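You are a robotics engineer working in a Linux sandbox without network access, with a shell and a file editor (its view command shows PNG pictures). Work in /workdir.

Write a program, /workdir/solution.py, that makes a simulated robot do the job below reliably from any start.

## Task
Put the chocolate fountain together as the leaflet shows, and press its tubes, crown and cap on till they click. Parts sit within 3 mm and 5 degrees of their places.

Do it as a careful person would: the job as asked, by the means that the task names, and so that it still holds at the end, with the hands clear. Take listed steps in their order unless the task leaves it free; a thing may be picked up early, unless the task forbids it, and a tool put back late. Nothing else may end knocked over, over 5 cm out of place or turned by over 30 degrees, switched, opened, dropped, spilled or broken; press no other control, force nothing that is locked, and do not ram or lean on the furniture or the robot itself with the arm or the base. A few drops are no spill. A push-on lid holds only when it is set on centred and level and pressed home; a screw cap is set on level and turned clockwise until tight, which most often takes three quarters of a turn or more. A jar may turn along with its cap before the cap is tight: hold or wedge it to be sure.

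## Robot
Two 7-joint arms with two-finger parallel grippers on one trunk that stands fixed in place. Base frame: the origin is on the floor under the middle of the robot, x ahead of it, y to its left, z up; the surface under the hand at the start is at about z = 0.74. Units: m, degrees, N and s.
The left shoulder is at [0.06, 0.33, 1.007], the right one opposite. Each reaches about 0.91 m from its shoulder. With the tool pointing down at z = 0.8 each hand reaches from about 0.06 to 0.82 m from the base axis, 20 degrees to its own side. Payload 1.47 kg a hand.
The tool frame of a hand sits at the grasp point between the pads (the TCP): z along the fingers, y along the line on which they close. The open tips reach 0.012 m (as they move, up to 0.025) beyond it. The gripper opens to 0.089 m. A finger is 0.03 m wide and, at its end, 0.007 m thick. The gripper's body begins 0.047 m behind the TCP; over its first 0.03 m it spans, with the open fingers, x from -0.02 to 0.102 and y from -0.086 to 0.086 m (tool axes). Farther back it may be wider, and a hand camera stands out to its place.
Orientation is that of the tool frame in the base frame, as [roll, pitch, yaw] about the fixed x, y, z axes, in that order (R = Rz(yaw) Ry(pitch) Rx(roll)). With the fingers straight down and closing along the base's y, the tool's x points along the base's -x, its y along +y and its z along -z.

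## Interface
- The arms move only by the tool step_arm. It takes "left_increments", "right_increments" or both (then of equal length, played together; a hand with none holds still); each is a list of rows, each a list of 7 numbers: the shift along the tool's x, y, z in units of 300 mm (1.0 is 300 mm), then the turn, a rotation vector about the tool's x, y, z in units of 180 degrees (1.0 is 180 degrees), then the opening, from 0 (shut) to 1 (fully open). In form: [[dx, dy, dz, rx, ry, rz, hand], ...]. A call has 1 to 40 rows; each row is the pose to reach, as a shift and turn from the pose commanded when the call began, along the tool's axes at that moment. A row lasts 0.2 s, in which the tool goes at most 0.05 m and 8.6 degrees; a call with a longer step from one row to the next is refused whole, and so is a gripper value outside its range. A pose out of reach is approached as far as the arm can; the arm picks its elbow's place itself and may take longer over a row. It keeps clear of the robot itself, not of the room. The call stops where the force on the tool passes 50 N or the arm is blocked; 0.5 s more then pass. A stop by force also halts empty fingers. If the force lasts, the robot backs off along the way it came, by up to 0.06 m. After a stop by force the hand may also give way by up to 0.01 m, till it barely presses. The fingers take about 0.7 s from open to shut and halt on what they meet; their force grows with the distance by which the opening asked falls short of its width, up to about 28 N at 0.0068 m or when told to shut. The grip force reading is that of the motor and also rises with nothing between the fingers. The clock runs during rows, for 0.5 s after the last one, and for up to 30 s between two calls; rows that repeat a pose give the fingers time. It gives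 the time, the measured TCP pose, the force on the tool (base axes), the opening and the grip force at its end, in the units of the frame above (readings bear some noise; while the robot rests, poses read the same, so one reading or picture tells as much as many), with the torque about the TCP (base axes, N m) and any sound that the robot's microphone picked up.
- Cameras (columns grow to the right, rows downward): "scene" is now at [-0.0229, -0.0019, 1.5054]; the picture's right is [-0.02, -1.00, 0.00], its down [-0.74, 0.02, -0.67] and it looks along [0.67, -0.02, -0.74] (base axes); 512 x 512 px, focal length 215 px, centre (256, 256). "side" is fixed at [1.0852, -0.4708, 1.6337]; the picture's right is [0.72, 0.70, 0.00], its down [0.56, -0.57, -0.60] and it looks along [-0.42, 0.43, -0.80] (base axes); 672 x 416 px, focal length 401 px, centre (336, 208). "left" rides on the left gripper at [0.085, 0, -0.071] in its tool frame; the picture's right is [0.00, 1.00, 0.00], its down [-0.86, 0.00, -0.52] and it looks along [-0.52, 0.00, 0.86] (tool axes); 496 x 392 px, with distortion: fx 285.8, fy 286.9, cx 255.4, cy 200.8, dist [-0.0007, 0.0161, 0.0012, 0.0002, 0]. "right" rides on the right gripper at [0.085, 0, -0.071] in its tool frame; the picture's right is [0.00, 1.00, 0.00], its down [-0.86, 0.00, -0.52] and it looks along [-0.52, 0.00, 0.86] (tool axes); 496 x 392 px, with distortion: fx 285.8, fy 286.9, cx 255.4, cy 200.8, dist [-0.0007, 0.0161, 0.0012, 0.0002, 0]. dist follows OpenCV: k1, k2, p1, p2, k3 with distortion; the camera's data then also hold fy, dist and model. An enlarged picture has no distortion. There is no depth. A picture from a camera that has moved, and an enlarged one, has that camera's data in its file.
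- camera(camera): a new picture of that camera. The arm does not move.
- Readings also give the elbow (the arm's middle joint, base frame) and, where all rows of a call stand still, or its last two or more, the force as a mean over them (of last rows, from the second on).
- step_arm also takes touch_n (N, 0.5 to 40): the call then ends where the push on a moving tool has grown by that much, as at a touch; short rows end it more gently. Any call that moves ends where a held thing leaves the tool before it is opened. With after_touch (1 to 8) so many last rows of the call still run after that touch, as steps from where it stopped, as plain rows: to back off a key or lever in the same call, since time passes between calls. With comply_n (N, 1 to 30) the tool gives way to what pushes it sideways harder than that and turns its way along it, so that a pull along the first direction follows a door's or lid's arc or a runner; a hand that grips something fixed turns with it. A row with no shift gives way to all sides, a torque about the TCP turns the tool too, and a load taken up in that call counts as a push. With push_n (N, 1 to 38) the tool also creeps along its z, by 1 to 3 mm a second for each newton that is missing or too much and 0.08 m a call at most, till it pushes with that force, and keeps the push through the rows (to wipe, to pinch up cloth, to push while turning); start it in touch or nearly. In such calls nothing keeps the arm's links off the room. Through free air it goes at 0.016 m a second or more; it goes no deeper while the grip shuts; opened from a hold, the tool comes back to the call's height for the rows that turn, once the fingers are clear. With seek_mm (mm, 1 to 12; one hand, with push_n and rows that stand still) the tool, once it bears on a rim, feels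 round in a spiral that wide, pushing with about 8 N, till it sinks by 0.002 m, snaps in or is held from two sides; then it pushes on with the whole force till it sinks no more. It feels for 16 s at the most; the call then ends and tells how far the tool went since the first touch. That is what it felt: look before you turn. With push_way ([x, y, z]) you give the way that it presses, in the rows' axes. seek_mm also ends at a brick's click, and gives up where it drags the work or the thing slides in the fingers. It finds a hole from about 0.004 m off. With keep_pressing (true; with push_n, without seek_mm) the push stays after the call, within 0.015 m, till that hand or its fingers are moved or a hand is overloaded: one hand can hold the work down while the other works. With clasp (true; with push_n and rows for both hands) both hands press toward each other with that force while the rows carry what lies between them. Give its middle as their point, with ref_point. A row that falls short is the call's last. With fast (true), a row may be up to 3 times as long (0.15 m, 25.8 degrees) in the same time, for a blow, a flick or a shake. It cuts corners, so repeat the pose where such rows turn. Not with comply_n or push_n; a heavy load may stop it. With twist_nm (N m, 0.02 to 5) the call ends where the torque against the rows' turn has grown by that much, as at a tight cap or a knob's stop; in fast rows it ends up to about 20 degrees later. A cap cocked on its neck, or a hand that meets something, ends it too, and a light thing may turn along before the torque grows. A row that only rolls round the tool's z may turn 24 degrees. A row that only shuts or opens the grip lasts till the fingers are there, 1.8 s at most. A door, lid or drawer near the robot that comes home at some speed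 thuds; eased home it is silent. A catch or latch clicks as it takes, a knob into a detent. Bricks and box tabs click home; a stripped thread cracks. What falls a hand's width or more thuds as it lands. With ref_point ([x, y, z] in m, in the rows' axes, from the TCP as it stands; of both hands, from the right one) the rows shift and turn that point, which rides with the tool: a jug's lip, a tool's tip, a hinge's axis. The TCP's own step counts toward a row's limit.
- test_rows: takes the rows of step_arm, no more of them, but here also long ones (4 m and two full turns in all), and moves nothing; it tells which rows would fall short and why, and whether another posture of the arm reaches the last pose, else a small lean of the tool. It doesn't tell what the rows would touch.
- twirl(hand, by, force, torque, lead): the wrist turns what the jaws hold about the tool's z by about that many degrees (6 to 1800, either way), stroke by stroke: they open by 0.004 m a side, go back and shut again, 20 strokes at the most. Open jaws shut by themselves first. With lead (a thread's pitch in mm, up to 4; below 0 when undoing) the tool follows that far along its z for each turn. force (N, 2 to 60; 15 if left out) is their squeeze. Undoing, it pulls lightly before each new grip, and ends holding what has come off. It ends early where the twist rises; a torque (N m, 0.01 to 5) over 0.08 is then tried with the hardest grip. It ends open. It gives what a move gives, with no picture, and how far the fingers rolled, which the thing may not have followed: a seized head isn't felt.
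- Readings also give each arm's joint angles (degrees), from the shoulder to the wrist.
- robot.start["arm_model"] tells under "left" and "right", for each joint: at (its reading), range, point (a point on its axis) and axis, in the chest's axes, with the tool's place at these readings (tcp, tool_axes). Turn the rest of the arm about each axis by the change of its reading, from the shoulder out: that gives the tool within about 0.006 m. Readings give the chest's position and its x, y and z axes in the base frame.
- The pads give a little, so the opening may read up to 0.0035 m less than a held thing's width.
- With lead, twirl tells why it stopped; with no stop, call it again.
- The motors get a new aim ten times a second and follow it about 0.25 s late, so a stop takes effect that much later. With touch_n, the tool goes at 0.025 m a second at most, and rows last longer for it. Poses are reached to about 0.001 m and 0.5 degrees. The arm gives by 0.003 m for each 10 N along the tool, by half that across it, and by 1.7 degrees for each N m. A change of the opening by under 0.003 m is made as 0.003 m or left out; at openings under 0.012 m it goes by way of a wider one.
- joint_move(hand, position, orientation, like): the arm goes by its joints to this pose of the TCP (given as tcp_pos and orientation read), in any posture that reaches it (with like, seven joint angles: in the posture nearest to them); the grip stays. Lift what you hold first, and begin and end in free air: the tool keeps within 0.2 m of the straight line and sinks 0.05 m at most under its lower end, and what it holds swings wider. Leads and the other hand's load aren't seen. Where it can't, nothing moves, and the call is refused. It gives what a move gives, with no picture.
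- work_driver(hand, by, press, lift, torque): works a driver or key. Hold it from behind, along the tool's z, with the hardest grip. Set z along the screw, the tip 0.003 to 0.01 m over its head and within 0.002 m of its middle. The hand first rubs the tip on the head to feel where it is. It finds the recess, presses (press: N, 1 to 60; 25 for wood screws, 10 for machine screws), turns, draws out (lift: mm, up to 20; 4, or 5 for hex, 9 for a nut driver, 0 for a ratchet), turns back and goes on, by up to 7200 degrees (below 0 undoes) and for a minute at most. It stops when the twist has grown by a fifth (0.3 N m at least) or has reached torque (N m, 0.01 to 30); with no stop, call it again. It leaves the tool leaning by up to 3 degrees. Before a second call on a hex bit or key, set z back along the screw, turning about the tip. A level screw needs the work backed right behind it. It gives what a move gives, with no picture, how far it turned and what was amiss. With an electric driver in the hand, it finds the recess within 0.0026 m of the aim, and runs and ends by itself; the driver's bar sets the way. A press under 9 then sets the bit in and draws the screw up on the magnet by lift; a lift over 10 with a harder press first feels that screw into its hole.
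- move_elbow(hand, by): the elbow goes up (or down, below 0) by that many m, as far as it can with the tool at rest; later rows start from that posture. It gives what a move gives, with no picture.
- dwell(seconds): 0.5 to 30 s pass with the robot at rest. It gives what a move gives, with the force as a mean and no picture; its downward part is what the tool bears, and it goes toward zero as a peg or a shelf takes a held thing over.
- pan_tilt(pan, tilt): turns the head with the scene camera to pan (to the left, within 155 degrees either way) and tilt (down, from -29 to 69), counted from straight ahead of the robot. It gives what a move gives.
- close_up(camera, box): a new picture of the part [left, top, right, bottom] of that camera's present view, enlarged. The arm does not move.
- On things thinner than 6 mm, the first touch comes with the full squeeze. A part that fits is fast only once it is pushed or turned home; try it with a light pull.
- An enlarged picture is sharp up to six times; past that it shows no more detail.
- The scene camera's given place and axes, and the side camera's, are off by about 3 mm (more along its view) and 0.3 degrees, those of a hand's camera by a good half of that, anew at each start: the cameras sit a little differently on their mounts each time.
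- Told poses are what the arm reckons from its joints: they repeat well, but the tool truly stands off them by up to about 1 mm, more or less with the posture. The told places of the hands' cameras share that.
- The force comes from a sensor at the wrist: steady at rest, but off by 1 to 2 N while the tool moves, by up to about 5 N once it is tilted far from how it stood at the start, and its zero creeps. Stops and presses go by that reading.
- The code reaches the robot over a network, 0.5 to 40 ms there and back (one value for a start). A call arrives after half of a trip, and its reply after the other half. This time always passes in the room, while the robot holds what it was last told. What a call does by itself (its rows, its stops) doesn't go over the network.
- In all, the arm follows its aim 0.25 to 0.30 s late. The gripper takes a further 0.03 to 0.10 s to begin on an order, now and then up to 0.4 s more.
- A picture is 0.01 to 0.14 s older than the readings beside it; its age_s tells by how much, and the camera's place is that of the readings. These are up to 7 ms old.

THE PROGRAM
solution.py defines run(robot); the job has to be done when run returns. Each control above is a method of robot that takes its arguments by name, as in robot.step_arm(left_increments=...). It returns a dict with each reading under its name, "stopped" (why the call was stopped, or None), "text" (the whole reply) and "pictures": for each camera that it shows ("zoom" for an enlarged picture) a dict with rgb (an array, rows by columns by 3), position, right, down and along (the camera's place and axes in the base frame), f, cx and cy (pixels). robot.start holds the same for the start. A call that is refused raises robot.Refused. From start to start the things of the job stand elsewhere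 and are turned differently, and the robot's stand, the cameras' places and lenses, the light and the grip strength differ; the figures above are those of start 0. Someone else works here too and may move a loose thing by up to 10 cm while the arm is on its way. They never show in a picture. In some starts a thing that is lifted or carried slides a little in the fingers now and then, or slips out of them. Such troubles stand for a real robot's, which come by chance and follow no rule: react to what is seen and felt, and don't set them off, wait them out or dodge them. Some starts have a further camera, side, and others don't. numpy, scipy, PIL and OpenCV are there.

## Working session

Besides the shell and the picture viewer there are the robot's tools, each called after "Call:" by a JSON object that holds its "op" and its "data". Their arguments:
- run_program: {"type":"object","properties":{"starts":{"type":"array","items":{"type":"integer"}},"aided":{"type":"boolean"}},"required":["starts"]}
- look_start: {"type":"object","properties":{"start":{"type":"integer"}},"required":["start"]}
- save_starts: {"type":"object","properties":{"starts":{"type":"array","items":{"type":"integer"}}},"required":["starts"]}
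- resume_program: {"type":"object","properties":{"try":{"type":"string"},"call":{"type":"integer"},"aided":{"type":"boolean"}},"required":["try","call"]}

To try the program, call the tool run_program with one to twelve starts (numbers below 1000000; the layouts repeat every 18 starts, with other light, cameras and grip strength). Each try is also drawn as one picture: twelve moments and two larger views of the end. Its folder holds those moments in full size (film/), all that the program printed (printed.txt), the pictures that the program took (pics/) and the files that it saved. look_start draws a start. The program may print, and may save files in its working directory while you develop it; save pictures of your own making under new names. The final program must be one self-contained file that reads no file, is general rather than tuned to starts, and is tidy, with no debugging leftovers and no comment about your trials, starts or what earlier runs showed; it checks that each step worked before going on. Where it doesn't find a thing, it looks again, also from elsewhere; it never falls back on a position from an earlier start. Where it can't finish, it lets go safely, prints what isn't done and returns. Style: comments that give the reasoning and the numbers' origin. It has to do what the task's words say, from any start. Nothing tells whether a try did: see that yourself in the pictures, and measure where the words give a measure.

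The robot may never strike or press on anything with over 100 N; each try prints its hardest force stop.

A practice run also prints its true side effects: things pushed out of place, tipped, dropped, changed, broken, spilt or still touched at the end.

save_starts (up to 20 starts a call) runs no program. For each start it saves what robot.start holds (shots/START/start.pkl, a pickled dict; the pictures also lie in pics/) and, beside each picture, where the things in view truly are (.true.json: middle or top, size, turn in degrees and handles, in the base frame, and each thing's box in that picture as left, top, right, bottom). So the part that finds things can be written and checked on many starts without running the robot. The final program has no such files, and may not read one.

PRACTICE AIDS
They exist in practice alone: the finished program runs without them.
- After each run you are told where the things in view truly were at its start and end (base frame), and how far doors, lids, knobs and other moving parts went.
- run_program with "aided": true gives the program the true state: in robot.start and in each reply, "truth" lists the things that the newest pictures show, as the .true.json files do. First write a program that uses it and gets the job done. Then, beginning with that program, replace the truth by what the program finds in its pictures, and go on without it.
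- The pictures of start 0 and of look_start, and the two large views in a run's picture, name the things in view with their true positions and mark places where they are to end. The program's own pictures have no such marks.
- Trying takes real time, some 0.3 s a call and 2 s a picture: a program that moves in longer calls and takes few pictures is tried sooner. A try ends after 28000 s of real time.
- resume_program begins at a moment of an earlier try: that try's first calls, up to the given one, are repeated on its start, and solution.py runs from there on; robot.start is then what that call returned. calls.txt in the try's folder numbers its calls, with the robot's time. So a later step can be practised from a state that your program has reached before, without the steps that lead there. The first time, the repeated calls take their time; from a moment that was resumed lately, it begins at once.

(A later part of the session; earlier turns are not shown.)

```bash
cd /workdir && cat src/40_arm.py src/50_plan.py
```

```text
# ---------------------------------------------------------------------------------------------
# The arms
# ---------------------------------------------------------------------------------------------

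FULL_OPENING = 0.0888
PAD_BALLS = 40
ROLLS = np.arange(-172.0, 173.0, 8.0)
# What a hand camera sees of a finger, from the inner edge of its tip (mm; the corners are rounded).
FINGERS = {side: Block([(x, side * y, z) for x in (-15, 14.2) for y, z in ((0, -1.5), (7.7, -1.5), (8.7, -38.6), (0, -38.6))])
           for side in (1, -1)}


class Setback(Exception):
    """A step didn't work; the part is looked for and tried again."""


def fingertip(width):
    """How far the tips reach beyond the TCP: they swing on 55 mm links, upright at 18 mm opening."""
    return np.sqrt(0.055 ** 2 - (width / 2 - 0.00894) ** 2) - 0.030


def hand_balls(width):
    """Balls (centres in the tool frame, radii) that fill the pads, links, body and camera of a hand."""
    y, tip = 500 * width, 1000 * fingertip(width)
    balls = [(x, side * (y + 4), tip - back, 4) for side in (1, -1)
             for x in np.linspace(-11, 11, 4) for back in np.linspace(4, 34, 5)]
    knuckle_y, knuckle_z = 45 + 0.73 * y, -38 - 0.62 * y
    for side in (1, -1):
        balls += [(x, side * (y + 11), tip - back, 9) for x in (-5, 5) for back in (42, 54, 66)]
        balls += [(0, side * knuckle_y, knuckle_z, 9), (0, side * (knuckle_y + y + 14) / 2, (knuckle_z + tip - 40) / 2, 9)]
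        balls += [(side * 14, aside, -54, 8) for aside in range(-40, 41, 16)]
        balls += [(0, side * 20, -80, 30), (0, side * 8, -108, 38), (0, side * 8, -135, 38), (87, side * 5, -81, 17),
                  (-48, side * 6, -92, 11), (-48, side * 6, -110, 11)]
    balls += [(65, 0, -100, 13), (48, 0, -112, 13), (0, -40, -163, 15), (0, 0, -170, 42), (0, 0, -210, 47), (0, 0, -252, 50)]
    balls = np.array(balls) / 1000
    return balls[:, :3], balls[:, 3]


def load_balls(body):
    """Balls that wrap a carried part: a string along its axis and a ring round its widest edge."""
    shape = body.shape
    r, z = shape.rz[shape.rz[:, 0].argmax()]
    ring = r * heading(np.arange(0, 360, 20.0)) + z * UP
    string = np.outer(np.linspace(0, shape.height, 8), UP)
    return body.p + np.vstack([ring, string]) @ body.R.T, np.r_[np.full(18, r / 6), np.full(8, min(r, 0.02))]


class Arm:
    """One arm: its last readings, its load (a name, and held as a body in the tool frame), its moves."""

    def __init__(self, robot, hand):
        self.robot, self.hand, self.kinematics = robot, hand, Kinematics(robot.start, hand)
        self.note(robot.start)
        self.opening, self.load, self.held = self.width, None, None
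        self.refused = np.full((1, 7), np.inf)

    def note(self, reply):
        self.p, self.q, self.force, self.width = (np.array(reply[f"{self.hand}_{key}"])[()]
                                                  for key in ("tcp_pos", "joint angles", "ft_force", "width"))
        self.R = Rotation.from_euler("xyz", reply[f"{self.hand}_orientation"], degrees=True).as_matrix()
        return reply

    def glide(self, p=None, R=None, opening=None, speed=0.2, rest=0, **options):
        """Move the tool in a straight line, then stay there for rest rows."""
        shift = np.zeros(3) if p is None else (p - self.p) @ self.R
        twist = np.zeros(3) if R is None else np.degrees(turn_vector(self.R.T @ R))
        self.opening = self.opening if opening is None else opening
        count = int(np.ceil(max(min(norm(shift) / (0.2 * speed), 40 - rest), norm(twist) / 7, 1)))
        rows = [[*(shift * s / 0.3).tolist(), *(twist * s / 180).tolist(), float(min(self.opening / FULL_OPENING, 1))]
                for s in [*np.linspace(0, 1, count + 1)[1:], *[1] * rest]]
        return self.note(self.robot.step_arm(**{f"{self.hand}_increments": rows}, **options))

    def swing(self, q):
        """Move by the joints to the posture q."""
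        origins, axes = self.kinematics.frames(q)
        orientation = Rotation.from_matrix(axes[0, -1]).as_euler("xyz", degrees=True)
        return self.note(self.robot.joint_move(hand=self.hand, position=origins[0, -1].tolist(),
                                               orientation=orientation.tolist(), like=q.tolist()))

    def carried(self):
        return self.held.out_of(self.p, self.R)

    def fingers(self):
        return [Body(shape, np.array([0, side * self.width / 2, fingertip(self.width)]), np.eye(3)).out_of(self.p, self.R)
                for side, shape in FINGERS.items()]

    def link_balls(self, q):
        """Balls from the shoulder over the elbow to the wrist, for postures q (n, 7)."""
        origins, axes = self.kinematics.frames(q)
        shoulder, bend, elbow, wrist = origins[:, 0], origins[:, 2], origins[:, 3], origins[:, 5]
        fore = wrist - LINKS[4][2] * axes[:, 4, :, 2]
        centres = [shoulder + s * (bend - shoulder) for s in (0, 0.25, 0.5, 0.75)] + [elbow]
        centres += [fore + s * (wrist - fore) for s in (0.15, 0.36, 0.57, 0.78, 1)]
        return np.stack(centres, 1), np.array([0.075] * 5 + [0.06] * 5)

    def balls(self, q):
        """Balls for the whole arm with its hand and its load, for postures q (n, 7)."""
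        origins, axes = self.kinematics.frames(q)
        groups = [hand_balls(self.width)] + ([load_balls(self.held)] if self.held else [])
        groups = [self.link_balls(q)] + [(origins[:, -1:] + centres @ axes[:, -1].transpose(0, 2, 1), radii)
                                         for centres, radii in groups]
        return np.concatenate([centres for centres, _ in groups], 1), np.concatenate([radii for _, radii in groups])

    def heap(self):
        centres, radii = self.balls(self.q)
        count = len(radii) - (len(load_balls(self.held)[1]) if self.held else 0)
        return Balls(centres[0, :count], radii[:count])


# ---------------------------------------------------------------------------------------------
# Planning: grasps, the arm's stance for each, and the way there
# ---------------------------------------------------------------------------------------------

PARK = np.array([-30.0, -38, 0, 122, 0, 85])  # the first six joints: the hand is out of the head's view
PLAY = 0.006       # room between each open pad and the part
APPROACH = 0.10    # length of the straight approach along the fingers
LIFT = 0.08        # height of the straight lift off the table
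LEAST_GAP = 0.003  # to anything that is not to be touched; the hand cameras measure to about 1 mm

Grasp = collections.namedtuple("Grasp", "cost held width fits")
# p, R: the tool at the part. q_back, q_over: the postures at the approach's start and straight above.
Stance = collections.namedtuple("Stance", "cost p R q_back q_over")
Plan = collections.namedtuple("Plan", "cost arm grasp stance")


@functools.cache
def grasps(name):
    """The ways to hold a part across its axis, best first.

    lean is the angle between the fingers and the part's axis. At -45 degrees the hand passes by
    the auger and its camera looks at the joint from the side, so leans near that are preferred.
    """
    found = []
    for index, (radius, stop, end) in enumerate(np.array(BANDS[name]) / 1000):
        side, tip = np.sign(end - stop), np.array([0, 0, fingertip(2 * radius)])
        for lean in np.arange(-105, 105.1, 7.5):
            R = turn([0, 1, 0], 180 - lean)
            way, aside = R[:, 2], R[:, 0] * (-1 if lean > 0 else 1)
            lowest = min(way @ [x, 0, z] for x in (-0.015, 0.015) for z in (0, -0.038))
            for offset in np.arange(-0.0125, 0.008, 0.0025):
                start = offset * aside + lowest * way
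                line = start + np.outer(np.arange(0, abs(end - stop), 0.0005), way)
                # The line of contact counts in full where it lies 4 mm or more inside the pad.
                inside = np.minimum(0.015 - np.abs(line[:, 0]), 0.019 - np.abs(line[:, 2] + 0.019))
                contact = np.clip(inside / 0.004, 0, 1)
                if contact.sum() * 0.0005 > 0.005 and inside.max() > 0.004:
                    held = Body(SHAPES[name], tip + start - side * stop * way, R @ turn([0, 1, 0], 90 - 90 * side))
                    cost = 6 * (1 - contact.mean()) + abs(lean + 45) / 60 + 2 * shortfall(inside.max(), 0.01)
                    found.append(Grasp(cost, held, 2 * radius, index == 0))
    if name == "cap":
        # Held end to end, the cap can be fetched with the hand leaning far over, as from under the basin.
        shape = SHAPES[name]
        for x, end in itertools.product((-0.0105, 0, 0.0105), (-90, 90)):
            centre = np.array([x, 0, fingertip(shape.height) - 0.0045])
            found.append(Grasp(6, Body.around(shape, centre, turn([1, 0, 0], end)), shape.height, False))
    return sorted(found, key=lambda grasp: grasp.cost)


def presses(name):
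    """The ways to set the fingertips on a part, in the form of grasps: flat, or by a corner."""
    width, height = np.array(CLICKING[name]) / 1000
    for lean in (0, -30, -45, -60, 30, 75):
        R = turn([0, 1, 0], 180 - lean)
        corner = np.array([-0.015 * np.sign(lean), 0, fingertip(width)])
        yield Grasp(abs(lean) / 40, Body(SHAPES[name], corner - height * R[:, 2], R), width, False)


def shortfall(value, enough):
    """A cost that rises from 0, where the value is enough, to 1, where it is nil."""
    return np.maximum(1 - value / enough, 0) ** 2


def effort(change):
    """The size of a change of posture; the joints near the hand sweep less room."""
    return norm(change * [1, 1, 0.8, 0.8, 0.5, 0.5, 0.25])


class Room:
    """All that one arm has to keep clear of: bodies, the other arm, table, wall and head pole."""

    def __init__(self, arm, bodies, other_arm, wall):
        self.arm, self.bodies, self.wall = arm, bodies, wall
        # Only one arm works at a time; the other is parked, with its hand turned any way.
        q = np.r_[PARK, 0]
        (centres,), radii = other_arm.link_balls(q)
        (origins,), (axes,) = other_arm.kinematics.frames(q)
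        hand = origins[-1] - np.outer([0.01, 0.08, 0.16, 0.24], axes[-1, :, 2])
        self.others = Balls(np.vstack([centres, hand]), np.r_[radii + 0.01, 0.07, 0.11, 0.07, 0.07])

    def gaps(self, centres, radii):
        """The least gap for each set of balls (n, m, 3)."""
        # The table's height is known better than the places of things: 2 mm less room will do.
        gaps = np.minimum.reduce([centres[..., 2] - TABLE + 0.002, centres[..., 1] - self.wall,
                                  norm(centres[..., :2] - [-0.05, 0]) - 0.08, centres[..., 0] + 0.3])
        low, high = centres.min((0, 1)) - 0.1, centres.max((0, 1)) + 0.1
        for body in self.bodies:
            if norm(np.clip(body.centre, low, high) - body.centre) < body.shape.size:
                gaps = np.minimum(gaps, body.distance(centres))
        for centre, radius in zip(self.others.centres, self.others.radii):
            if norm(np.clip(centre, low, high) - centre) < radius:
                gaps = np.minimum(gaps, norm(centres - centre) - radius)
        return (gaps - radii).min(-1)

    def own_gaps(self, q):
        """The gap between the hand and its own arm or the column under that; nil at refused postures."""
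        centres, radii = self.arm.balls(q)
        own = np.concatenate([centres[:, :8], centres[:, :1] - np.outer([0.09, 0.18], UP)], 1)
        outer = (np.arange(len(radii)) >= 10) & (radii < 0.04)
        gaps = norm(centres[:, outer, None] - own[:, None]) - radii[outer, None] - np.r_[radii[:8], 0.075, 0.075]
        return np.where(effort(q[:, None] - self.arm.refused).min(1) < 12, -1, gaps.min((1, 2)) + 0.02)

    def posture_gaps(self, q):
        return np.minimum(self.gaps(*self.arm.balls(q)), self.own_gaps(q))

    def stance(self, grasp, body, rise, near, travel=1 / 200):
        """The best way to have the hand on a part at body, which comes or goes by rise straight up."""
        kinematics = self.arm.kinematics
        upright = abs(body.axis[2]) > 0.9
        R = body.R @ grasp.held.R.T
        if not upright:
            under, fingers = unit(np.cross(body.axis, np.cross(body.axis, UP))), R[:, 2]
            R = turn(body.axis, np.degrees(np.arctan2(np.cross(fingers, under) @ body.axis, fingers @ under))) @ R
        spins = np.arange(0, 360, 10) if upright else np.arange(-60, 61, 5)
        R = turn(body.axis, spins) @ R
        p = body.p - R @ grasp.held.p
        back, over = p - APPROACH * R[:, :, 2], p + rise * UP
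        centres, radii = hand_balls(min(grasp.width + 2 * PLAY, FULL_OPENING))
        gaps = np.full(len(p), (grasp.held.distance(centres) - radii)[PAD_BALLS:].min() + 0.002)
        gaps[norm(p - LINKS[6][2] * R[:, :, 2] - kinematics.shoulder) > 0.73] = 0
        for at in [p, *np.linspace(p, back, 6)[1:], *np.linspace(p, over, 4)[1:]]:
            free = gaps > LEAST_GAP
            if free.any():
                gaps[free] = np.minimum(gaps[free], self.gaps(at[free, None] + centres @ R[free].transpose(0, 2, 1), radii))
        free = np.flatnonzero(gaps > LEAST_GAP)
        if not len(free):
            return None
        q = np.array([kinematics.postures(at[free], R[free], np.tile(ROLLS, (len(free), 1))) for at in (p, back, over)])
        margin = np.minimum(q - kinematics.low, kinematics.high - q).min((0, 3))
        stride = np.abs(q[1:] - q[0]).max((0, 3))
        cost = (6 * shortfall(gaps, 0.014) + (not upright) * (spins / 35) ** 2)[free, None]
        cost = cost + 4 * shortfall(margin, 25) + (stride / 60) ** 2 + travel * norm(q[1] - near)
        cost[~((margin > 2) & (stride < 75))] = np.inf
        i, j = np.unravel_index(np.argsort(cost, None)[:min(60, np.isfinite(cost).sum())], cost.shape)
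        if not len(i):
            return None
        # The arm picks its elbow's place itself on straight moves, so its links get more room.
        postures = q[:, i, j].reshape(-1, 7)
        room = np.minimum(self.gaps(*self.arm.link_balls(postures)), self.own_gaps(postures)).reshape(3, -1).min(0)
        cost = np.where(room > 0.015, cost[i, j] + 6 * shortfall(room, 0.06), np.inf)
        k = cost.argmin()
        return Stance(cost[k], p[free[i[k]]], R[free[i[k]]], *q[1:, i[k], j[k]]) if np.isfinite(cost[k]) else None

    def route(self, goal):
        """Postures that lead to the goal: straight if that is free, else the shortest of a few detours."""
        ends, dice = np.array([self.arm.q, goal]), np.random.default_rng(0)
        end_gaps = self.posture_gaps(ends)

        def free(a, b):
            # The arm strays from the planned line, so it keeps its distance except near the two ends.
            q = np.linspace(a, b, int(effort(b - a) / 2) + 2)
            allowed = (end_gaps - 0.003 + 0.001 * effort(q[:, None] - ends)).min(1)
            return (self.posture_gaps(q) >= np.minimum(allowed, distance)).all()

        for distance in (0.04, 0.02):
            if free(*ends):
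                return ends
            paths = [self.detour(ends, free, dice) for _ in range(6)]
            if any(paths):
                return min(filter(None, paths), key=lambda path: (effort(np.diff(path, axis=0)) + 10).sum())
        raise Setback("there is no free way for the arm")

    def detour(self, ends, free, dice):
        """Grow a tree of free moves from each end, ever wider round the straight line, till they meet."""
        kinematics, trees = self.arm.kinematics, [[[end]] for end in ends]
        for attempt in range(400):
            q = ends[0] + dice.random() * (ends[1] - ends[0]) + dice.normal(0, 10 + attempt / 8, 7)
            q = np.clip(q, kinematics.low + 6, kinematics.high - 6)
            mine, theirs = trees[attempt % 2], trees[1 - attempt % 2]
            branch = min(mine, key=lambda path: effort(path[-1] - q))
            q = branch[-1] + (q - branch[-1]) * min(1, 40 / effort(q - branch[-1]))
            if free(branch[-1], q):
                mine.append(branch + [q])
                other = min(theirs, key=lambda path: effort(path[-1] - q))
                if free(q, other[-1]):
                    path = (mine[-1] + other[::-1])[::1 - 2 * (attempt % 2)]
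                    kept = [0]
                    while kept[-1] < len(path) - 1:
                        kept.append(next(k for k in range(len(path) - 1, 0, -1)
                                         if k == kept[-1] + 1 or free(path[kept[-1]], path[k])))
                    return [path[k] for k in kept]
        return None


def best_plan(rooms, choices, body, target=None, rise=LIFT):
    """The cheapest way for any of the arms to take a part at body and, if given, to leave it at target."""
    best = Plan(np.inf, None, None, None)
    for grasp, room in itertools.product(choices, rooms):
        if grasp.cost + 1 < best.cost:
            take = room.stance(grasp, body, LIFT, room.arm.q)
            if take and grasp.cost + take.cost < best.cost:
                leave = room.stance(grasp, target, rise, take.q_over) if target else take._replace(cost=0)
                if leave and grasp.cost + take.cost + leave.cost < best.cost:
                    best = Plan(grasp.cost + take.cost + leave.cost, room.arm, grasp, take)
    return best if best.arm else None
```

```bash
cd /workdir && cat src/60_scene.py; cat dev/debug.py dev/lib.py build.sh lg.py
```

```text
# ---------------------------------------------------------------------------------------------
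# Keeping track of where things are
# ---------------------------------------------------------------------------------------------

SEEN = 0.4  # the share of an outline that has to lie on edges; chance matches stay under it
STAND_TOP = 0.024


class Scene:
    """What stands where, and the looking that keeps this true."""

    def __init__(self, robot, arms):
        self.robot, self.arms = robot, {arm.hand: arm for arm in arms}
        self.things, self.fitted = {}, ["base"]
        self.table, self.wall = None, -0.68
        # Each camera as a view in the frame that it rides in, and how far it sits off its told place.
        self.lenses, self.offsets = {}, {name: np.zeros(3) for name in ("scene", *HANDS)}
        for hand, arm in self.arms.items():
            lens = self.lenses[hand] = View([robot.start["pictures"][hand]])
            lens.eye, lens.axes = (lens.eye - arm.p) @ arm.R, lens.axes @ arm.R

    def frame(self, camera):
        return (self.arms[camera].p, self.arms[camera].R) if camera in HANDS else (np.zeros(3), np.eye(3))

    def shoot(self, camera, boxes):
        pictures = [self.robot.close_up(camera=camera, box=[int(v) for v in box])["pictures"]["zoom"] for box in boxes]
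        return View(pictures, self.frame(camera)[1] @ self.offsets[camera])

    def look(self, camera, point=None, radius=None):
        """A view of the ball round a point, enlarged six times at most; without one, the whole view."""
        (p, R), lens = self.frame(camera), self.lenses[camera]
        if point is None:
            return self.shoot(camera, [[0, 0, *lens.size]])
        point = (point - p) @ R
        size = lens.size * np.clip(2 * radius / lens.pixel(point) / lens.size[1], 1 / 6, 1)
        corner = np.clip(lens.project(point) - size / 2, 0, lens.size - size)
        return self.shoot(camera, [np.round([*corner, *(corner + size)])])

    def overview(self):
        """The table in reach of the arms, as a mosaic from the head with about a pixel to the mm."""
        lens = self.lenses["scene"]
        corners = lens.project(grid([0.25, 1.05], [-0.64, 0.6], [TABLE, TABLE + 0.03]).reshape(-1, 3))
        low, high, side = corners.min(0), corners.max(0), int(0.46 * lens.f)
        counts = np.minimum(np.ceil((high - low) / side - 0.1), lens.size // side).astype(int)
        first = np.clip((low + high - counts * side) / 2, 0, lens.size - counts * side).astype(int)
        return self.shoot("scene", [[*corner, *(corner + side)] for corner in first + side * grid(*map(range, counts)).reshape(-1, 2)])

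    def others(self, *names):
        return [body for name, body in self.things.items() if name not in names]

    def screens(self, *names):
        """All that can hide the named things."""
        loads = [arm.carried() for arm in self.arms.values() if arm.held]
        return self.others(*names) + loads + [arm.heap() for arm in self.arms.values()]

    def seat(self, name):
        return Body(SHAPES[name], self.things["base"].p + SEATS[name] * UP, np.eye(3))

    def calibrate(self, arm):
        """The fingers are where the hand is, so where they seem to be tells the camera's true place."""
        fingers = arm.fingers()
        seen, share = locate(self.look(arm.hand), fingers, [], motions(0.003 * np.eye(3)), 0.003)
        if share > SEEN:
            self.offsets[arm.hand] += (fingers[0].p - seen[0].p) @ arm.R
        return share > SEEN

    def in_sight(self, view, name):
        body = self.things[name]
        return len(visible_outline(view, [body], self.screens(name))[0]) > 0.55 * len(body.outline(view.eye)[0])

    def survey(self, view):
        """Confirm the things that the view shows, and search it for those that aren't where they were."""
        if "base" in self.things:
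            error = self.fountain_error(view)
            if error is None or norm(error) > 0.004:
                self.refind_fountain(view)
        for name in [name for name in self.things if name in SHAPES and name not in self.fitted]:
            if self.in_sight(view, name):
                body = self.things.pop(name)
                (body,), share = locate(view, [body], self.screens(), 0.7 * ON_TABLE, 0.004)
                if share > SEEN - 0.05:
                    self.things[name] = body
        for body in self.others("stand"):
            view.explain(body)
        for name in SHAPES:
            if name not in self.things and name not in [arm.load for arm in self.arms.values()]:
                share, body = self.search(view, name)
                if share > SEEN:
                    self.things[name] = body
                    view.explain(body)

    def search(self, view, name):
        """The best match in the view for a thing, with the share of its outline that is seen."""
        if name == "auger" and "stand" in self.things:
            share, body = self.auger_on(view, self.things["stand"])
            if share > SEEN - 0.1:
                return 1.0, body
        found = find(view, SHAPES[name], likely_places(view, name, self.table, self.others()), self.screens())
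        if name == "stand" and "auger" not in self.fitted:
            # A plain brown block is easily mistaken; the auger that stands on it is not.
            found = [(share + self.auger_on(view, body)[0], body) for share, body in found]
        return best_of([*found, (0.0, None)], 1)[0]

    def auger_on(self, view, stand):
        auger = Body(SHAPES["auger"], stand.p + STAND_TOP * UP, np.eye(3))
        (auger,), share = fit(view, [auger], self.screens("auger", "stand"), motions(0.002 * np.eye(3)[:2]), 0.003)
        return share, auger

    def refind_fountain(self, view):
        error = self.fountain_error(view, 0.08)
        if error is not None:
            self.shift(self.fitted, error)

    def fountain_error(self, view, leeway=0.006):
        """How far the fountain stands from where it is thought to, or None if it isn't seen."""
        bodies = [self.things[name] for name in self.fitted if name != "auger"]
        screens = self.screens(*self.fitted)
        seen, share = locate(view, bodies, screens, motions(np.diag([leeway, leeway, 0.001])), max(0.002, leeway / 25))
        if share > SEEN and len(visible_outline(view, seen, screens)[0]) > 45:
            return (seen[0].p - bodies[0].p) * [1, 1, 0]
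        return None

    def see_fountain(self, camera, height, radius):
        return self.fountain_error(self.look(camera, self.things["base"].p + height * UP, radius))

    def see_part(self, arm, name):
        """Measure a loose part from close by."""
        body = self.things[name]
        view = self.look(arm.hand, body.centre, 1.2 * body.shape.size + 0.012)
        guesses, lying = [body], abs(body.axis[2]) < 0.9
        if name == "cap" and lying:
            # From afar the cap is hardly more than a dark spot, and its ends look alike.
            guesses = [body.moved(0, turn(UP, yaw)) for yaw in range(0, 360, 30)]
        leeway = motions(np.diag([0.01, 0.01, 0.001]), np.diag([1, 1, 10]) if lying else 0.15 * np.eye(3))
        (body,), share = max((locate(view, [guess], self.screens(name), leeway) for guess in guesses),
                             key=lambda result: result[1])
        if share < SEEN:
            raise Setback(f"the {name} isn't where it was")
        self.things[name] = body

    def see_load(self, arm):
        """Measure how the part sits in the hand: it can slide and swivel in the plane of the pads."""
        body, screens = arm.carried(), self.others() + [arm.heap()]
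        view = self.look(arm.hand, body.centre, 1.2 * body.shape.size + 0.008)
        results = []
        for slide, swivel in ((0.002, 0.2), (0.008, 12)):
            leeway = motions(np.diag([slide, 0.0007, slide]) @ arm.R.T, np.diag([0.5, swivel, 0.5]) @ arm.R.T)
            results.append(locate(view, [body], screens, leeway, 0.0015))
        ((still,), still_share), ((free,), free_share) = results
        # The slim auger's lean toward the camera can't be told to better than 3 degrees.
        doubtful = arm.load == "auger" and angle(free.axis, body.axis) < 3
        seen, share = (still, still_share) if doubtful or still_share > free_share + 0.05 else (free, free_share)
        if share < SEEN - 0.1:
            raise Setback(f"the {arm.load} isn't seen in the hand")
        arm.held = seen.into(arm.p, arm.R)

    def shift(self, names, by):
        for name in names:
            self.things[name] = self.things[name].moved(by)


# ---- development wrapper (not part of the final program) ----
import pickle, traceback, sys, time, builtins
np.set_printoptions(precision=2, suppress=True, linewidth=170)
KEEP = True; _log = None; _n = [0]; _t = [0.]
def print(*a):
    builtins.print('%6.1f' % _t[0], *a, file=_log, flush=True)
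def _f(v, k=1): return '[' + ' '.join('%.*f' % (k, x) for x in v) + ']'
def _draw(view, before, after, screens, tag):
    sc = 2 if view.size[0] < 600 else 1
    im = cv2.resize(np.clip(view.image[..., ::-1], 0, 255).astype(np.uint8), None, fx=sc, fy=sc, interpolation=cv2.INTER_CUBIC)
    if after:
        P, _ = visible_outline(view, after, screens)
        for p in view.project(P): cv2.circle(im, tuple(np.round(((p + .5) * sc - .5) * 16).astype(int)), 16 * sc, (0, 255, 0), -1, cv2.LINE_AA, 4)
    if view.axes[1, 2] > 0: im = im[::-1, ::-1]
    _n[0] += 1
    if view.size[0] < 600 and KEEP: pickle.dump((view.image.astype(np.float16), view.eye, view.axes, view.f, view.centre, [(_name(b), b.p, b.R) for b in before], [(_name(b), b.p, b.R) for b in after], [(s.centres, s.radii) if isinstance(s, Balls) else (_name(s), s.p, s.R) for s in screens]), open('v%03d.pkl' % _n[0], 'wb'))
    cv2.imwrite('v%03d_%s.jpg' % (_n[0], tag), im); return _n[0]
def _name(b): return next((n for n, s in SHAPES.items() if s is b.shape), 'x').replace(' ', '')
_locate = locate
def locate(view, bodies, screens, leeway, *a, **k):
    r = _locate(view, bodies, screens, leeway, *a, **k); f = sys._getframe(1)
    while f.f_code.co_name.startswith('<'): f = f.f_back
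    who = f.f_code.co_name
    n = 0 if view.size[0] > 600 or (_name(bodies[0]) == 'cap' and who == 'see_part' and r[1] < .3) else _draw(view, bodies, r[0], screens, who + '_' + _name(bodies[0]))
    if n or view.size[0] > 600: print('  v%d %s %s share %.2f n %d shift %s turn %.1f' % (n, who, _name(bodies[0]), r[1], len(visible_outline(view, r[0], screens)[0]), _f((r[0][0].centre - bodies[0].centre) * 1000), angle(r[0][0].axis, bodies[0].axis)))
    return r
_survey = Scene.survey
def _sv(self, view, *a, **k):
    r = _survey(self, view, *a, **k); print('  v%d survey; missing' % _draw(view, 0, list(self.things.values()), [], 'survey'), [n for n in SHAPES if n not in self.things]); return r
Scene.survey = _sv
class _Robot:
    def __init__(s, r): s._r = r; s.start = r.start; s.Refused = r.Refused; s.n = 0
    def __getattr__(s, name):
        def call(**k):
            s.n += 1
            try: r = getattr(s._r, name)(**k)
            except s.Refused as e: print('#%d !! REFUSED' % s.n, name, _f(k.get('like', []), 0), e); raise
            if 'time' in r and name not in ('camera', 'close_up'):
                _t[0] = r['time']; h = k.get('hand') or ('left' if 'left_increments' in k else 'right')
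                extra = [l for l in r['text'].split('\n') if l and not l.startswith(('left_', 'right_', 'left joints', 'right joints', 'time', 'chest', 'head'))]
                d = _f(np.array(k[h + '_increments'][-1][:3]) * 300) if name == 'step_arm' else ('dq %.0f' % np.abs(np.array(k['like']) - r[h + '_joint angles']).max() if 'like' in k else '')
                print('#%d' % s.n, name[:5], h[0], d, {a: b for a, b in k.items() if a in ('touch_n', 'push_n', 'seek_mm', 'comply_n')} or '', 'p', _f(np.array(r[h + '_tcp_pos']) * 1000), 'F', _f(r[h + '_ft_force']), 'w %.1f' % (r[h + '_width'] * 1000), _f(r[h + '_joint angles'], 0) if name == 'joint_move' else '', ' | '.join(extra).replace('the force on the tool changed by as much as was asked; the commanded pose is now the pose reached','touch')[:330])
            return r
        return call
def _wrap(name):
    f = getattr(Job, name, None)
    if f is None: return
    def g(self, *a, **k):
        print('==', name, *[x for x in a if isinstance(x, str)], *['lean %.0f' % np.degrees(np.arctan2(x.held.axis[0], -x.held.axis[2])) for x in a if isinstance(x, Grasp)])
        try: return f(self, *a, **k)
        except Setback as e: print('!! SETBACK in', name, e); raise
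    setattr(Job, name, g)
for _m in ('pick', 'put', 'set_down', 'press', 'look_around', 'check', 'let_go', 'press_down'): _wrap(_m)
_run = run
def run(robot):
    global _log
    _log = open('log.txt', 'w'); _n[0] = 0; t0 = time.process_time()
    try: _run(_Robot(robot))
    except Exception: print(traceback.format_exc()); builtins.print(traceback.format_exc()[-120:])
    L = open('log.txt').read().split('\n')
    builtins.print('t %.0f cpu %.0f clicks %d' % (_t[0], time.process_time() - t0, sum('snap' in l and '#' in l for l in L)), '; '.join(l[7:90] for l in L if '!!' in l or 'Not done' in l)[:500])
import glob,pickle,sys,time,json
for _f in sorted(glob.glob('/workdir/src/*.py')): exec(compile(open(_f).read(),_f,'exec'))
np.set_printoptions(precision=3,suppress=True,linewidth=170)
TN={'base':'fountain base','basin':'fountain basin','long tube':'long tower tube','medium tube':'medium tower tube','short tube':'short tower tube','cap':'auger cap'}
def draw(view,bodies,screens=(),scale=1,im=None,col=(0,255,0)):
    if im is None: im=cv2.resize(np.clip(view.image[...,::-1],0,255).astype(np.uint8),None,fx=scale,fy=scale,interpolation=cv2.INTER_CUBIC)
    if bodies:
        P,_=visible_outline(view,bodies,screens)
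        for p in view.project(P): cv2.circle(im,tuple(np.round(((p+.5)*scale-.5)*16).astype(int)),12,col,-1,cv2.LINE_AA,4)
    return im
def load(f):
    im,eye,axes,ff,c,bef,aft,scr=pickle.load(open(f,'rb')); v=View.__new__(View); v.image=im.astype(np.float32); v.eye,v.axes,v.f,v.centre=eye,axes,ff,c; v.size=np.array(im.shape[1::-1]); v.line_maps={}; v.unexplained=np.ones(im.shape[:2],np.uint8)
    mk=lambda L:[Balls(*x) if len(x)==2 else Body({k.replace(' ',''):s for k,s in SHAPES.items()}.get(x[0],LEAFLET),*x[1:]) for x in L]
    return v,mk(bef),mk(aft),mk(scr)
#!/bin/sh
cd /workdir; if [ "$1" = final ]; then cat src/*.py > solution.py; else cat src/*.py dev/debug.py $1 > solution.py; fi; python3 -m py_compile solution.py && wc -l solution.py
import sys,re,glob
f=sorted(glob.glob('runs/%s*/log.txt'%sys.argv[1]))[0] if '_' not in sys.argv[1] else 'runs/%s_start%s/log.txt'%tuple(sys.argv[1].split('_'))
L=open(f).read().split('\n'); on=len(sys.argv)<3; out=[]; n=int(sys.argv[4]) if len(sys.argv)>4 else 200
for l in L:
    if not on and sys.argv[2] in l: on=True
    elif on and len(sys.argv)>3 and sys.argv[3] in l: break
    if on:
        l=re.sub(r'\s+',' ',l[7:]); l=re.sub(r'stopped in row \d+ \(\w+ hand\): the force on the tool changed by as much as was asked[^|]*','TOUCH',l)
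        l=re.sub(r"step_ |[{}']|_n: ",'',l)
        if l.startswith('gap') and out: out[-1]=re.sub(r' p \[.*?\]','',out[-1])+' '+l
        else: out.append(l)
print('\n'.join(out[:n]))
```

```bash
cd /workdir && cat src/70_job.py
```

```text
# ---------------------------------------------------------------------------------------------
# The job
# ---------------------------------------------------------------------------------------------

TOUCH = 5       # N; the force reading wanders by 1 to 2 N while the tool moves
FULL_PRESS = 42  # N; push fits take up to 35 N, and the arm stops by itself at 50 N


class Job:
    def __init__(self, robot):
        self.robot = robot
        self.arms = [Arm(robot, hand) for hand in HANDS]
        self.scene = Scene(robot, self.arms)
        self.clicked = set()

    def other(self, arm):
        return self.arms[arm is self.arms[0]]

    def room(self, arm, *without):
        return Room(arm, self.scene.others(*without), self.other(arm), self.scene.wall)

    # ----- Getting about

    def travel(self, arm, goal):
        """Go to a posture in legs so short that the robot takes each of them straight by its joints."""
        for _ in range(4):
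            path = self.room(arm).route(goal)
            for q in np.vstack([np.linspace(a, b, int(effort(b - a) / 50) + 2)[1:] for a, b in zip(path, path[1:])]):
                try:
                    stopped = arm.swing(q)["stopped"]
                except self.robot.Refused:
                    arm.refused = np.vstack([arm.refused, q])
                    break
                if stopped:
                    raise Setback("the arm was stopped on its way")
            else:
                return
            if effort(arm.refused[-1] - goal) < 12:
                break
        raise Setback("the robot refuses the way")

    def park(self, arm):
        if np.abs(PARK - arm.q[:6]).max() > 12:
            self.travel(arm, np.r_[PARK, np.clip(arm.q[6], -150, 150)])

    def bring(self, arm, point, axis=UP, **options):
        """Move the carried part so that its underside is at the point and its axis as given."""
        R = turn_onto(arm.carried().axis, axis) @ arm.R
        reply = arm.glide(point - R @ arm.held.p, R, **options)
        self.check_grip(arm)
        return reply

    def check_grip(self, arm):
        if arm.width < 0.004:
            raise Setback(f"the {arm.load} has slipped out of the hand")

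    # ----- Looking

    def begin(self):
        """Calibrate the hand cameras, find everything, and then set the head camera right by the base."""
        scene = self.scene
        for arm in self.arms:
            calibrated = scene.calibrate(arm)
            arm.glide(np.r_[arm.p[:2], 1.15])
            self.park(arm)
            if not calibrated:
                scene.calibrate(arm)
        self.robot.pan_tilt(pan=0, tilt=50)
        scene.lenses["scene"] = View([self.robot.camera(camera="scene")["pictures"]["scene"]])
        self.look_around()
        plan = best_plan([self.room(arm) for arm in self.arms], grasps("basin"), scene.seat("basin"))
        self.travel(plan.arm, plan.stance.q_back)
        error = scene.fountain_error(scene.look(plan.arm.hand, scene.things["base"].centre, 0.11), 0.012)
        if error is not None:
            scene.offsets["scene"] += error
            scene.shift(list(scene.things), error)

    def look_around(self):
        scene = self.scene
        for arm in self.arms:
            self.park(arm)
        view = scene.overview()
        if scene.table is None:
            scene.table = find_table(view)
            # A wall runs some 0.18 m beyond the table's right edge.
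            scene.wall = scene.table[0, 1] - 0.14
        score, leaflet = find_leaflet(view)
        if score > 0.3:
            scene.things["leaflet"] = leaflet
        scene.survey(view)

    # ----- Taking and leaving parts

    def plan(self, name, aside):
        """A plan to fit the part; failing that, or to put it aside, a plan and a place on the table."""
        scene, body = self.scene, self.scene.things[name]
        rooms, fitting = [self.room(arm, name) for arm in self.arms], [grasp for grasp in grasps(name) if grasp.fits]
        plan = not aside and best_plan(rooms, fitting, body, scene.seat(name), rise_of(name))
        if plan:
            return plan, None
        usable = [grasp for grasp in grasps(name) if best_plan(rooms, [grasp], body)][:25]
        options = []
        for spot, (R, height) in itertools.product(self.free_spots(name), body.shape.rests(45)):
            place = Body.around(body.shape, spot + height * UP, R)
            plan = place.axis[2] > -0.9 and best_plan(rooms, usable, body, place)
            sequel = plan and best_plan(rooms, fitting[:12], place, scene.seat(name), rise_of(name))
            if sequel:
                options.append((-plan.cost - sequel.cost, plan, place))
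        if not options:
            raise Setback(f"there is no way to take hold of the {name}")
        return best_of(options, 1)[0][1:]

    def free_spots(self, name):
        """For each hand, the handiest place on the table with room all round."""
        (near, right), (_, left) = self.scene.table
        spots = grid(np.arange(near + 0.1, 0.7, 0.02), np.arange(right + 0.1, left - 0.1, 0.02), [TABLE]).reshape(-1, 3)
        bodies = self.scene.others(name) + [self.scene.seat("basin").moved(-SEATS["basin"] * UP)]
        room = np.min([body.distance(spots + 0.015 * UP) for body in bodies], 0)
        return [spots[np.argmax(np.minimum(room, 0.11) - 0.1 * norm(spots[:, :2] - [0.45, y]))] for y in (0.15, -0.15)]

    def pick(self, name, aside=False):
        """Take the part up. Returns the arm, and the place where the part has to be set down first, if any."""
        scene = self.scene
        for _ in range(3):
            (_, arm, grasp, stance), place = self.plan(name, aside)
            self.park(self.other(arm))
            arm.glide(opening=grasp.width + 2 * PLAY)
            self.travel(arm, stance.q_back)
            scene.see_part(arm, name)
            stance = self.room(arm, name).stance(grasp, scene.things[name], LIFT, arm.q, travel=0.1)
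            if stance and self.is_close(arm, stance.p - APPROACH * stance.R[:, 2], stance.R):
                break
        else:
            raise Setback(f"the hand found no stance at the {name}")
        for short in (APPROACH - 0.01, 0.012, 0):
            if arm.glide(stance.p - short * stance.R[:, 2], stance.R, touch_n=TOUCH)["stopped"]:
                break
        if norm(arm.p - stance.p) < 0.003:
            arm.glide(opening=0, rest=2)
        if abs(arm.width - grasp.width) > 0.003:
            arm.glide(opening=grasp.width + 2 * PLAY)
            arm.glide(stance.p - APPROACH * stance.R[:, 2], speed=0.1)
            raise Setback(f"the fingers didn't close on the {name}")
        arm.load, arm.held = name, scene.things.pop(name).into(arm.p, arm.R)
        arm.held = arm.held.moved(-arm.held.centre * [0, 1, 0])
        arm.glide(arm.p + LIFT * UP, speed=0.06)
        self.check_grip(arm)
        scene.see_load(arm)
        return arm, place

    def is_close(self, arm, p, R):
        return norm(p - arm.p) < 0.035 and norm(turn_vector(R @ arm.R.T)) < np.radians(20)

    def hover(self, arm, target, rise):
        """Carry the load to hang over its target, in a stance that suits the way it now sits in the hand."""
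        for _ in range(3):
            stance = self.room(arm).stance(Grasp(0, arm.held, arm.width, True), target, rise, arm.q)
            if not stance:
                break
            self.travel(arm, stance.q_over)
            before = arm.held
            self.check_grip(arm)
            self.scene.see_load(arm)
            if norm(arm.held.p - before.p) < 0.004 and angle(arm.held.axis, before.axis) < 3:
                return
        raise Setback(f"the {arm.load} sits badly in the hand")

    def let_go(self, arm, body):
        self.scene.things[arm.load], arm.load, arm.held = body, None, None
        arm.glide(opening=arm.width + 2 * PLAY, rest=1)
        arm.glide(arm.p - APPROACH * arm.R[:, 2], speed=0.1)

    def set_down(self, arm, place):
        self.hover(arm, place, LIFT)
        self.bring(arm, place.p - 0.004 * UP, place.axis, touch_n=3)
        self.let_go(arm, place)

    # ----- Fitting parts

    def height(self, arm):
        """How far the carried part is over its seat."""
        return arm.carried().p[2] - self.scene.seat(arm.load).p[2]

    def lower(self, arm, height):
        """Lower the part to a height over its seat; if it comes to bear on a rim, feel for the hole."""
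        for _ in range(3):
            stopped = self.bring(arm, self.scene.seat(arm.load).p + height * UP, touch_n=TOUCH)["stopped"]
            if not stopped or self.height(arm) < max(height, 0) + 0.005:
                return
            arm.glide(push_n=8, seek_mm=4, push_way=(-UP @ arm.R).tolist(), rest=3)
            self.scene.see_load(arm)
            if self.height(arm) < max(height, 0) + 0.005:
                return
        raise Setback(f"the {arm.load} doesn't slide on")

    def put(self, arm, name):
        scene, depth = self.scene, joint_depth(name)
        self.hover(arm, scene.seat(name), rise_of(name))
        scene.see_fountain("scene", 0.1, 0.14)
        self.bring(arm, scene.seat(name).p + (rise_of(name) - 0.005) * UP)
        if self.height(arm) > depth + 0.025:
            self.lower(arm, depth + 0.02)
            scene.see_load(arm)
        error = scene.see_fountain(arm.hand, SEATS[name], 0.05)
        if error is not None:
            scene.shift(scene.fitted, error)
        # The arm ignores changes under 1 mm, so it is centred in the course of longer steps down.
        for height in (depth + 0.012, depth + 0.004, -0.003):
            if self.height(arm) > max(height, 0.003):
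                self.lower(arm, height)
        if name in CLICKING and self.press(arm, FULL_PRESS if "tube" in name else 10):
            self.clicked.add(name)
        scene.fitted.append(name)
        self.let_go(arm, scene.seat(name))

    def press(self, arm, force):
        """From a touch, press straight down in steps of about 4 N till a click is heard, then ease off."""
        zero, clicked = arm.force, False
        for _ in range(20):
            load = arm.force - zero
            if clicked or load[2] > force - 3:
                break
            # The arm gives by about 0.2 mm a newton: going with the side force keeps the push straight.
            reply = arm.glide(arm.p + np.r_[0.0002 * load[:2], -0.002], rest=2)
            clicked = heard_click(reply)
            if reply["stopped"]:
                break
        arm.glide(arm.p + 0.00045 * max(arm.force[2] - zero[2], 0) * UP, speed=0.03)
        return clicked

    def press_down(self, name):
        """Press a part that already sits in place with the fingertips."""
        seat = self.scene.seat(name)
        plan = best_plan([self.room(arm, name) for arm in self.arms], list(presses(name)), seat)
        if not plan:
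            raise Setback(f"there is no way to press the {name}")
        arm, stance = plan.arm, plan.stance
        self.park(self.other(arm))
        arm.glide(opening=plan.grasp.width)
        self.travel(arm, stance.q_back)
        for above in (0.015, 0.006, -0.004):
            if arm.glide(stance.p + above * UP, stance.R, touch_n=3)["stopped"]:
                break
        if norm(arm.p - stance.p) < 0.007 and self.press(arm, FULL_PRESS):
            self.clicked.add(name)
        arm.glide(arm.p + 0.01 * UP)
        arm.glide(stance.p - APPROACH * stance.R[:, 2], speed=0.1)

    def make_room(self):
        """Put aside the parts that the basin would cover."""
        scene = self.scene
        for name in list(SEATS)[2:]:
            body = scene.things[name]
            if norm(body.centre - scene.things["base"].p) < 0.22:
                before = list(SEATS)[:list(SEATS).index(name)]
                bodies = scene.others(name, *before) + [scene.seat(part) for part in before]
                if not best_plan([Room(arm, bodies, self.other(arm), scene.wall) for arm in self.arms], grasps(name), body):
                    self.set_down(*self.pick(name, aside=True))

    def install(self, name):
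        if name == "basin":
            self.make_room()
        for _ in range(3):
            if name in self.scene.fitted:
                break
            if name not in self.scene.things:
                raise Setback(f"the {name} isn't to be seen")
            arm, place = self.pick(name)
            if place:
                self.set_down(arm, place)
            else:
                self.put(arm, name)
        if name in CLICKING and name not in self.clicked:
            self.press_down(name)

    def recover(self):
        for arm in self.arms:
            if arm.load and arm.width < 0.004:
                arm.load, arm.held = None, None
            if arm.load:
                raise RuntimeError("still holding")
        self.look_around()


def heard_click(reply):
    return any(line.startswith("heard") and ("snap" in line or "click" in line) for line in reply["text"].splitlines())


def run(robot):
    job = Job(robot)
    job.begin()
    for name in SEATS:
        for attempt in range(3):
            try:
                job.install(name)
                break
            except Setback:
                job.recover()
        else:
            return
    for arm in job.arms:
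        job.park(arm)
```

```bash
cd /workdir && cat t_plan.py; ls runs/012_start7 | head -50; python3 lg.py 012_7 | tail -40
```

```text
exec(open('dev/lib.py').read())
class Rb: start=pickle.load(open('shots/0/start.pkl','rb'))
arms=[Arm(Rb,h) for h in HANDS]
for a in arms:
    a.q=np.array([-30,-38,0,122,0,85,-140.]); o,R=a.kinematics.frames(a.q); a.p,a.R=o[0,-1],R[0,-1]
for st in sys.argv[1:]:
    F,tb=pickle.load(open(f'pics/found_{st}.pkl','rb')); B={k:Body(SHAPES.get(k,LEAFLET),*v) for k,v in F.items()}; out=[]; t0=time.time()
    for n,z in SEATS.items():
        b=B.pop(n); seat=Body(b.shape,B['base'].p*[1,1,0]+UP*(TABLE+z),np.eye(3)); best=(np.inf,); top=.124 if n in('basin','auger') else .313; can=0
        rooms=[Room(a,list(B.values()),o,tb[0,1]-.13) for a,o in (arms,arms[::-1])]
        for g in grasps(n):
            if g.cost+2.5>best[0]: break
            for r in rooms:
                s1=r.stance(g,b,.08,r.arm.q); can+=s1 is not None
                if not g.fits or not s1 or g.cost+s1.cost>best[0]: continue
                s2=r.stance(g,seat,top+.025-z,s1.q_over)
                if s2 and g.cost+s1.cost+s2.cost<best[0]: best=(g.cost+s1.cost+s2.cost,g,r.arm.hand,s1,s2)
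        if len(best)>1: g=best[1]; out.append('%s %s%.0f %.0f/%.0f/%.0f'%(n[:3],best[2][0],np.degrees(np.arctan2(g.held.axis[0],-g.held.axis[2])),g.cost,best[3].cost,best[4].cost))
        else: out.append(n+' NONE(%d)'%can)
        B[n]=seat
    print(int(st)%18,'%.0fs'%(time.time()-t0),'; '.join(out),flush=True)
calls.txt
film
film.png
log.txt
pics
printed.txt
solution.py
v001.pkl
v001_calibrate_x.jpg
v002.pkl
v002_calibrate_x.jpg
v003_survey.jpg
v004.pkl
v004_fountain_error_base.jpg
v005.pkl
v005_see_part_basin.jpg
v006.pkl
v006_see_load_basin.jpg
v007.pkl
v007_see_load_basin.jpg
v008.pkl
v008_see_load_basin.jpg
v009.pkl
v009_see_load_basin.jpg
v010.pkl
v010_fountain_error_base.jpg
v011.pkl
v011_see_load_basin.jpg
v012.pkl
v012_see_load_basin.jpg
v013.pkl
v013_fountain_error_base.jpg
v014_survey.jpg
v015_survey.jpg
v016_survey.jpg
 v0 survey smalltier share 0.90 n 195 shift [-0.0 0.0 -0.1] turn 0.1
 v0 survey stand share 0.46 n 129 shift [-0.1 0.1 -0.1] turn 0.1
 v0 survey auger share 0.58 n 178 shift [-0.2 -9.0 0.0] turn 0.2
 v0 survey longtube share 0.71 n 152 shift [-0.2 0.0 -0.0] turn 0.2
 v0 survey mediumtube share 0.77 n 284 shift [0.1 -0.0 -0.1] turn 0.1
 v0 survey shorttube share 0.49 n 270 shift [-0.0 0.0 -0.0] turn 0.1
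 v0 survey crown share 0.70 n 219 shift [-0.1 0.1 -0.0] turn 0.0
 v0 survey cap share 0.62 n 165 shift [-0.1 0.1 -0.0] turn 0.1
 v14 survey; missing []
== pick auger
!! SETBACK in pick there is no way to take hold of the auger
== look_around
 v0 fountain_error base share 0.82 n 362 shift [1.5 -0.1 -1.7] turn 0.0
 v0 survey largetier share 0.94 n 206 shift [0.1 -0.1 -0.1] turn 0.0
 v0 survey mediumtier share 0.91 n 203 shift [0.0 -0.1 0.0] turn 0.0
 v0 survey smalltier share 0.89 n 195 shift [0.1 -0.1 -0.1] turn 0.1
 v0 survey stand share 0.46 n 129 shift [0.1 0.0 -0.1] turn 0.1
 v0 survey auger share 0.58 n 178 shift [0.1 0.2 0.0] turn 0.0
 v0 survey longtube share 0.74 n 152 shift [0.1 -0.0 -0.0] turn 0.1
 v0 survey mediumtube share 0.76 n 284 shift [0.1 0.1 -0.1] turn 0.3
 v0 survey shorttube share 0.47 n 270 shift [0.1 -0.0 -0.0] turn 0.1
 v0 survey crown share 0.69 n 218 shift [0.1 -0.0 -0.0] turn 0.0
 v0 survey cap share 0.64 n 165 shift [0.1 -0.1 -0.0] turn 0.1
 v15 survey; missing []
== pick auger
!! SETBACK in pick there is no way to take hold of the auger
== look_around
 v0 fountain_error base share 0.81 n 362 shift [1.5 -0.1 -1.7] turn 0.0
 v0 survey largetier share 0.93 n 207 shift [0.0 -0.0 -0.0] turn 0.1
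 v0 survey mediumtier share 0.92 n 203 shift [-0.0 0.0 0.0] turn 0.0
 v0 survey smalltier share 0.90 n 193 shift [0.1 -0.0 -0.1] turn 0.1
 v0 survey stand share 0.49 n 129 shift [-0.0 0.0 -0.1] turn 0.1
 v0 survey auger share 0.58 n 178 shift [-0.0 2.0 0.0] turn 0.0
 v0 survey longtube share 0.74 n 152 shift [0.0 0.0 -0.0] turn 0.0
 v0 survey mediumtube share 0.78 n 284 shift [0.1 0.0 -0.1] turn 0.0
 v0 survey shorttube share 0.49 n 270 shift [0.0 0.0 -0.0] turn 0.1
 v0 survey crown share 0.69 n 218 shift [-0.0 -0.0 -0.0] turn 0.0
 v0 survey cap share 0.64 n 165 shift [0.0 -0.0 -0.0] turn 0.0
 v16 survey; missing []
```

```bash
cd /workdir && grep -n "SETBACK\|== \|survey" runs/012_start2/log.txt | cut -c1-150 | head -120
```

```text
11:  10.9 == look_around
12:  10.9   v3 survey; missing []
15:  40.9 == pick basin
25:  56.0 !! SETBACK in pick the basin has slipped out of the hand
26:  56.0 == look_around
30:  59.8   v0 survey largetier share 0.96 n 206 shift [0.1 -0.2 -0.1] turn 0.0
31:  59.8   v0 survey mediumtier share 0.95 n 210 shift [0.1 -0.2 -0.1] turn 0.1
32:  59.8   v0 survey smalltier share 0.84 n 163 shift [0.1 -0.2 -0.1] turn 0.1
33:  59.8   v0 survey stand share 0.55 n 127 shift [0.1 -0.2 -0.1] turn 0.1
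34:  59.8   v0 survey auger share 0.45 n 186 shift [0.0 -0.1 0.0] turn 0.2
35:  59.8   v0 survey longtube share 0.81 n 277 shift [0.2 -0.1 -0.1] turn 0.0
36:  59.8   v0 survey mediumtube share 0.74 n 277 shift [0.2 -0.1 -0.1] turn 0.0
37:  59.8   v0 survey shorttube share 0.74 n 263 shift [0.1 -0.1 -0.0] turn 0.2
38:  59.8   v0 survey crown share 0.73 n 229 shift [0.0 -0.2 -0.0] turn 0.0
39:  59.8   v0 survey cap share 0.55 n 127 shift [0.1 -0.2 -0.1] turn 1.0
40:  59.8   v6 survey; missing []
41:  59.8 == pick basin
53:  80.2 == put basin
67:  92.1 == let_go
70:  94.8 == pick auger
84: 114.1 == put auger
106: 145.2 == let_go
109: 148.5 == pick long tube
125: 175.8 == put long tube
140: 194.3 == press
148: 202.2 == let_go
151: 204.9 == pick large tier
164: 224.8 == put large tier
178: 240.5 == let_go
181: 243.2 == pick medium tube
195: 260.3 == put medium tube
209: 277.4 == press
216: 284.1 == let_go
219: 286.8 == pick medium tier
230: 303.7 !! SETBACK in pick the fingers didn't close on the medium tier
231: 303.7 == look_around
236: 309.5   v0 survey mediumtier share 0.94 n 209 shift [2.7 1.0 -0.1] turn 0.1
237: 309.5   v0 survey smalltier share 0.92 n 192 shift [0.0 0.3 -0.1] turn 0.1
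238: 309.5   v0 survey stand share 0.54 n 129 shift [0.4 0.1 -0.1] turn 0.0
239: 309.5   v0 survey shorttube share 0.75 n 245 shift [-0.1 0.2 -0.0] turn 0.0
240: 309.5   v0 survey crown share 0.73 n 229 shift [-0.0 0.2 -0.0] turn 0.0
241: 309.5   v0 survey cap share 0.52 n 127 shift [-0.0 0.3 -0.1] turn 1.1
242: 309.5   v57 survey; missing []
243: 309.5 == pick medium tier
256: 331.9 == put medium tier
271: 346.7 == let_go
274: 349.6 == pick short tube
283: 363.3 !! SETBACK in pick the short tube has slipped out of the hand
284: 363.3 == look_around
289: 368.3   v0 survey smalltier share 0.91 n 192 shift [0.1 -0.1 -0.1] turn 0.1
290: 368.3   v0 survey stand share 0.56 n 129 shift [0.1 0.0 -0.1] turn 0.0
291: 368.3   v0 survey crown share 0.73 n 228 shift [0.1 -0.1 -0.0] turn 0.0
292: 368.3   v0 survey cap share 0.54 n 127 shift [0.1 -0.1 -0.1] turn 0.9
293: 368.3   v68 survey; missing []
294: 368.3 == pick short tube
306: 391.1 == put short tube
321: 405.0 == press
330: 414.2 == let_go
333: 417.7 == pick small tier
349: 437.6 == put small tier
365: 455.8 == let_go
368: 458.5 == pick crown
380: 474.6 == put crown
394: 487.5 == press
399: 491.7 == let_go
402: 495.1 == press_down crown
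412: 511.2 == press
426: 527.6 == pick cap
446: 541.8 !! SETBACK in pick there is no way to take hold of the cap
447: 541.8 == look_around
452: 555.7   v0 survey stand share 0.54 n 129 shift [0.0 -0.2 -0.1] turn 0.0
453: 555.7   v0 survey cap share 0.60 n 127 shift [3.7 1.0 -0.1] turn 1.8
454: 555.7   v108 survey; missing []
455: 555.7 == pick cap
456: 555.7 !! SETBACK in pick there is no way to take hold of the cap
457: 555.7 == look_around
459: 555.7   v0 survey stand share 0.52 n 129 shift [0.1 0.0 -0.1] turn 0.0
460: 555.7   v0 survey cap share 0.53 n 127 shift [0.1 0.2 -0.1] turn 0.0
461: 555.7   v109 survey; missing []
462: 555.7 == pick cap
463: 555.7 !! SETBACK in pick there is no way to take hold of the cap
464: 555.7 == look_around
466: 555.7   v0 survey stand share 0.60 n 129 shift [0.2 0.2 -0.1] turn 0.0
467: 555.7   v0 survey cap share 0.53 n 127 shift [0.1 -0.0 -0.1] turn 0.8
468: 555.7   v110 survey; missing []
```

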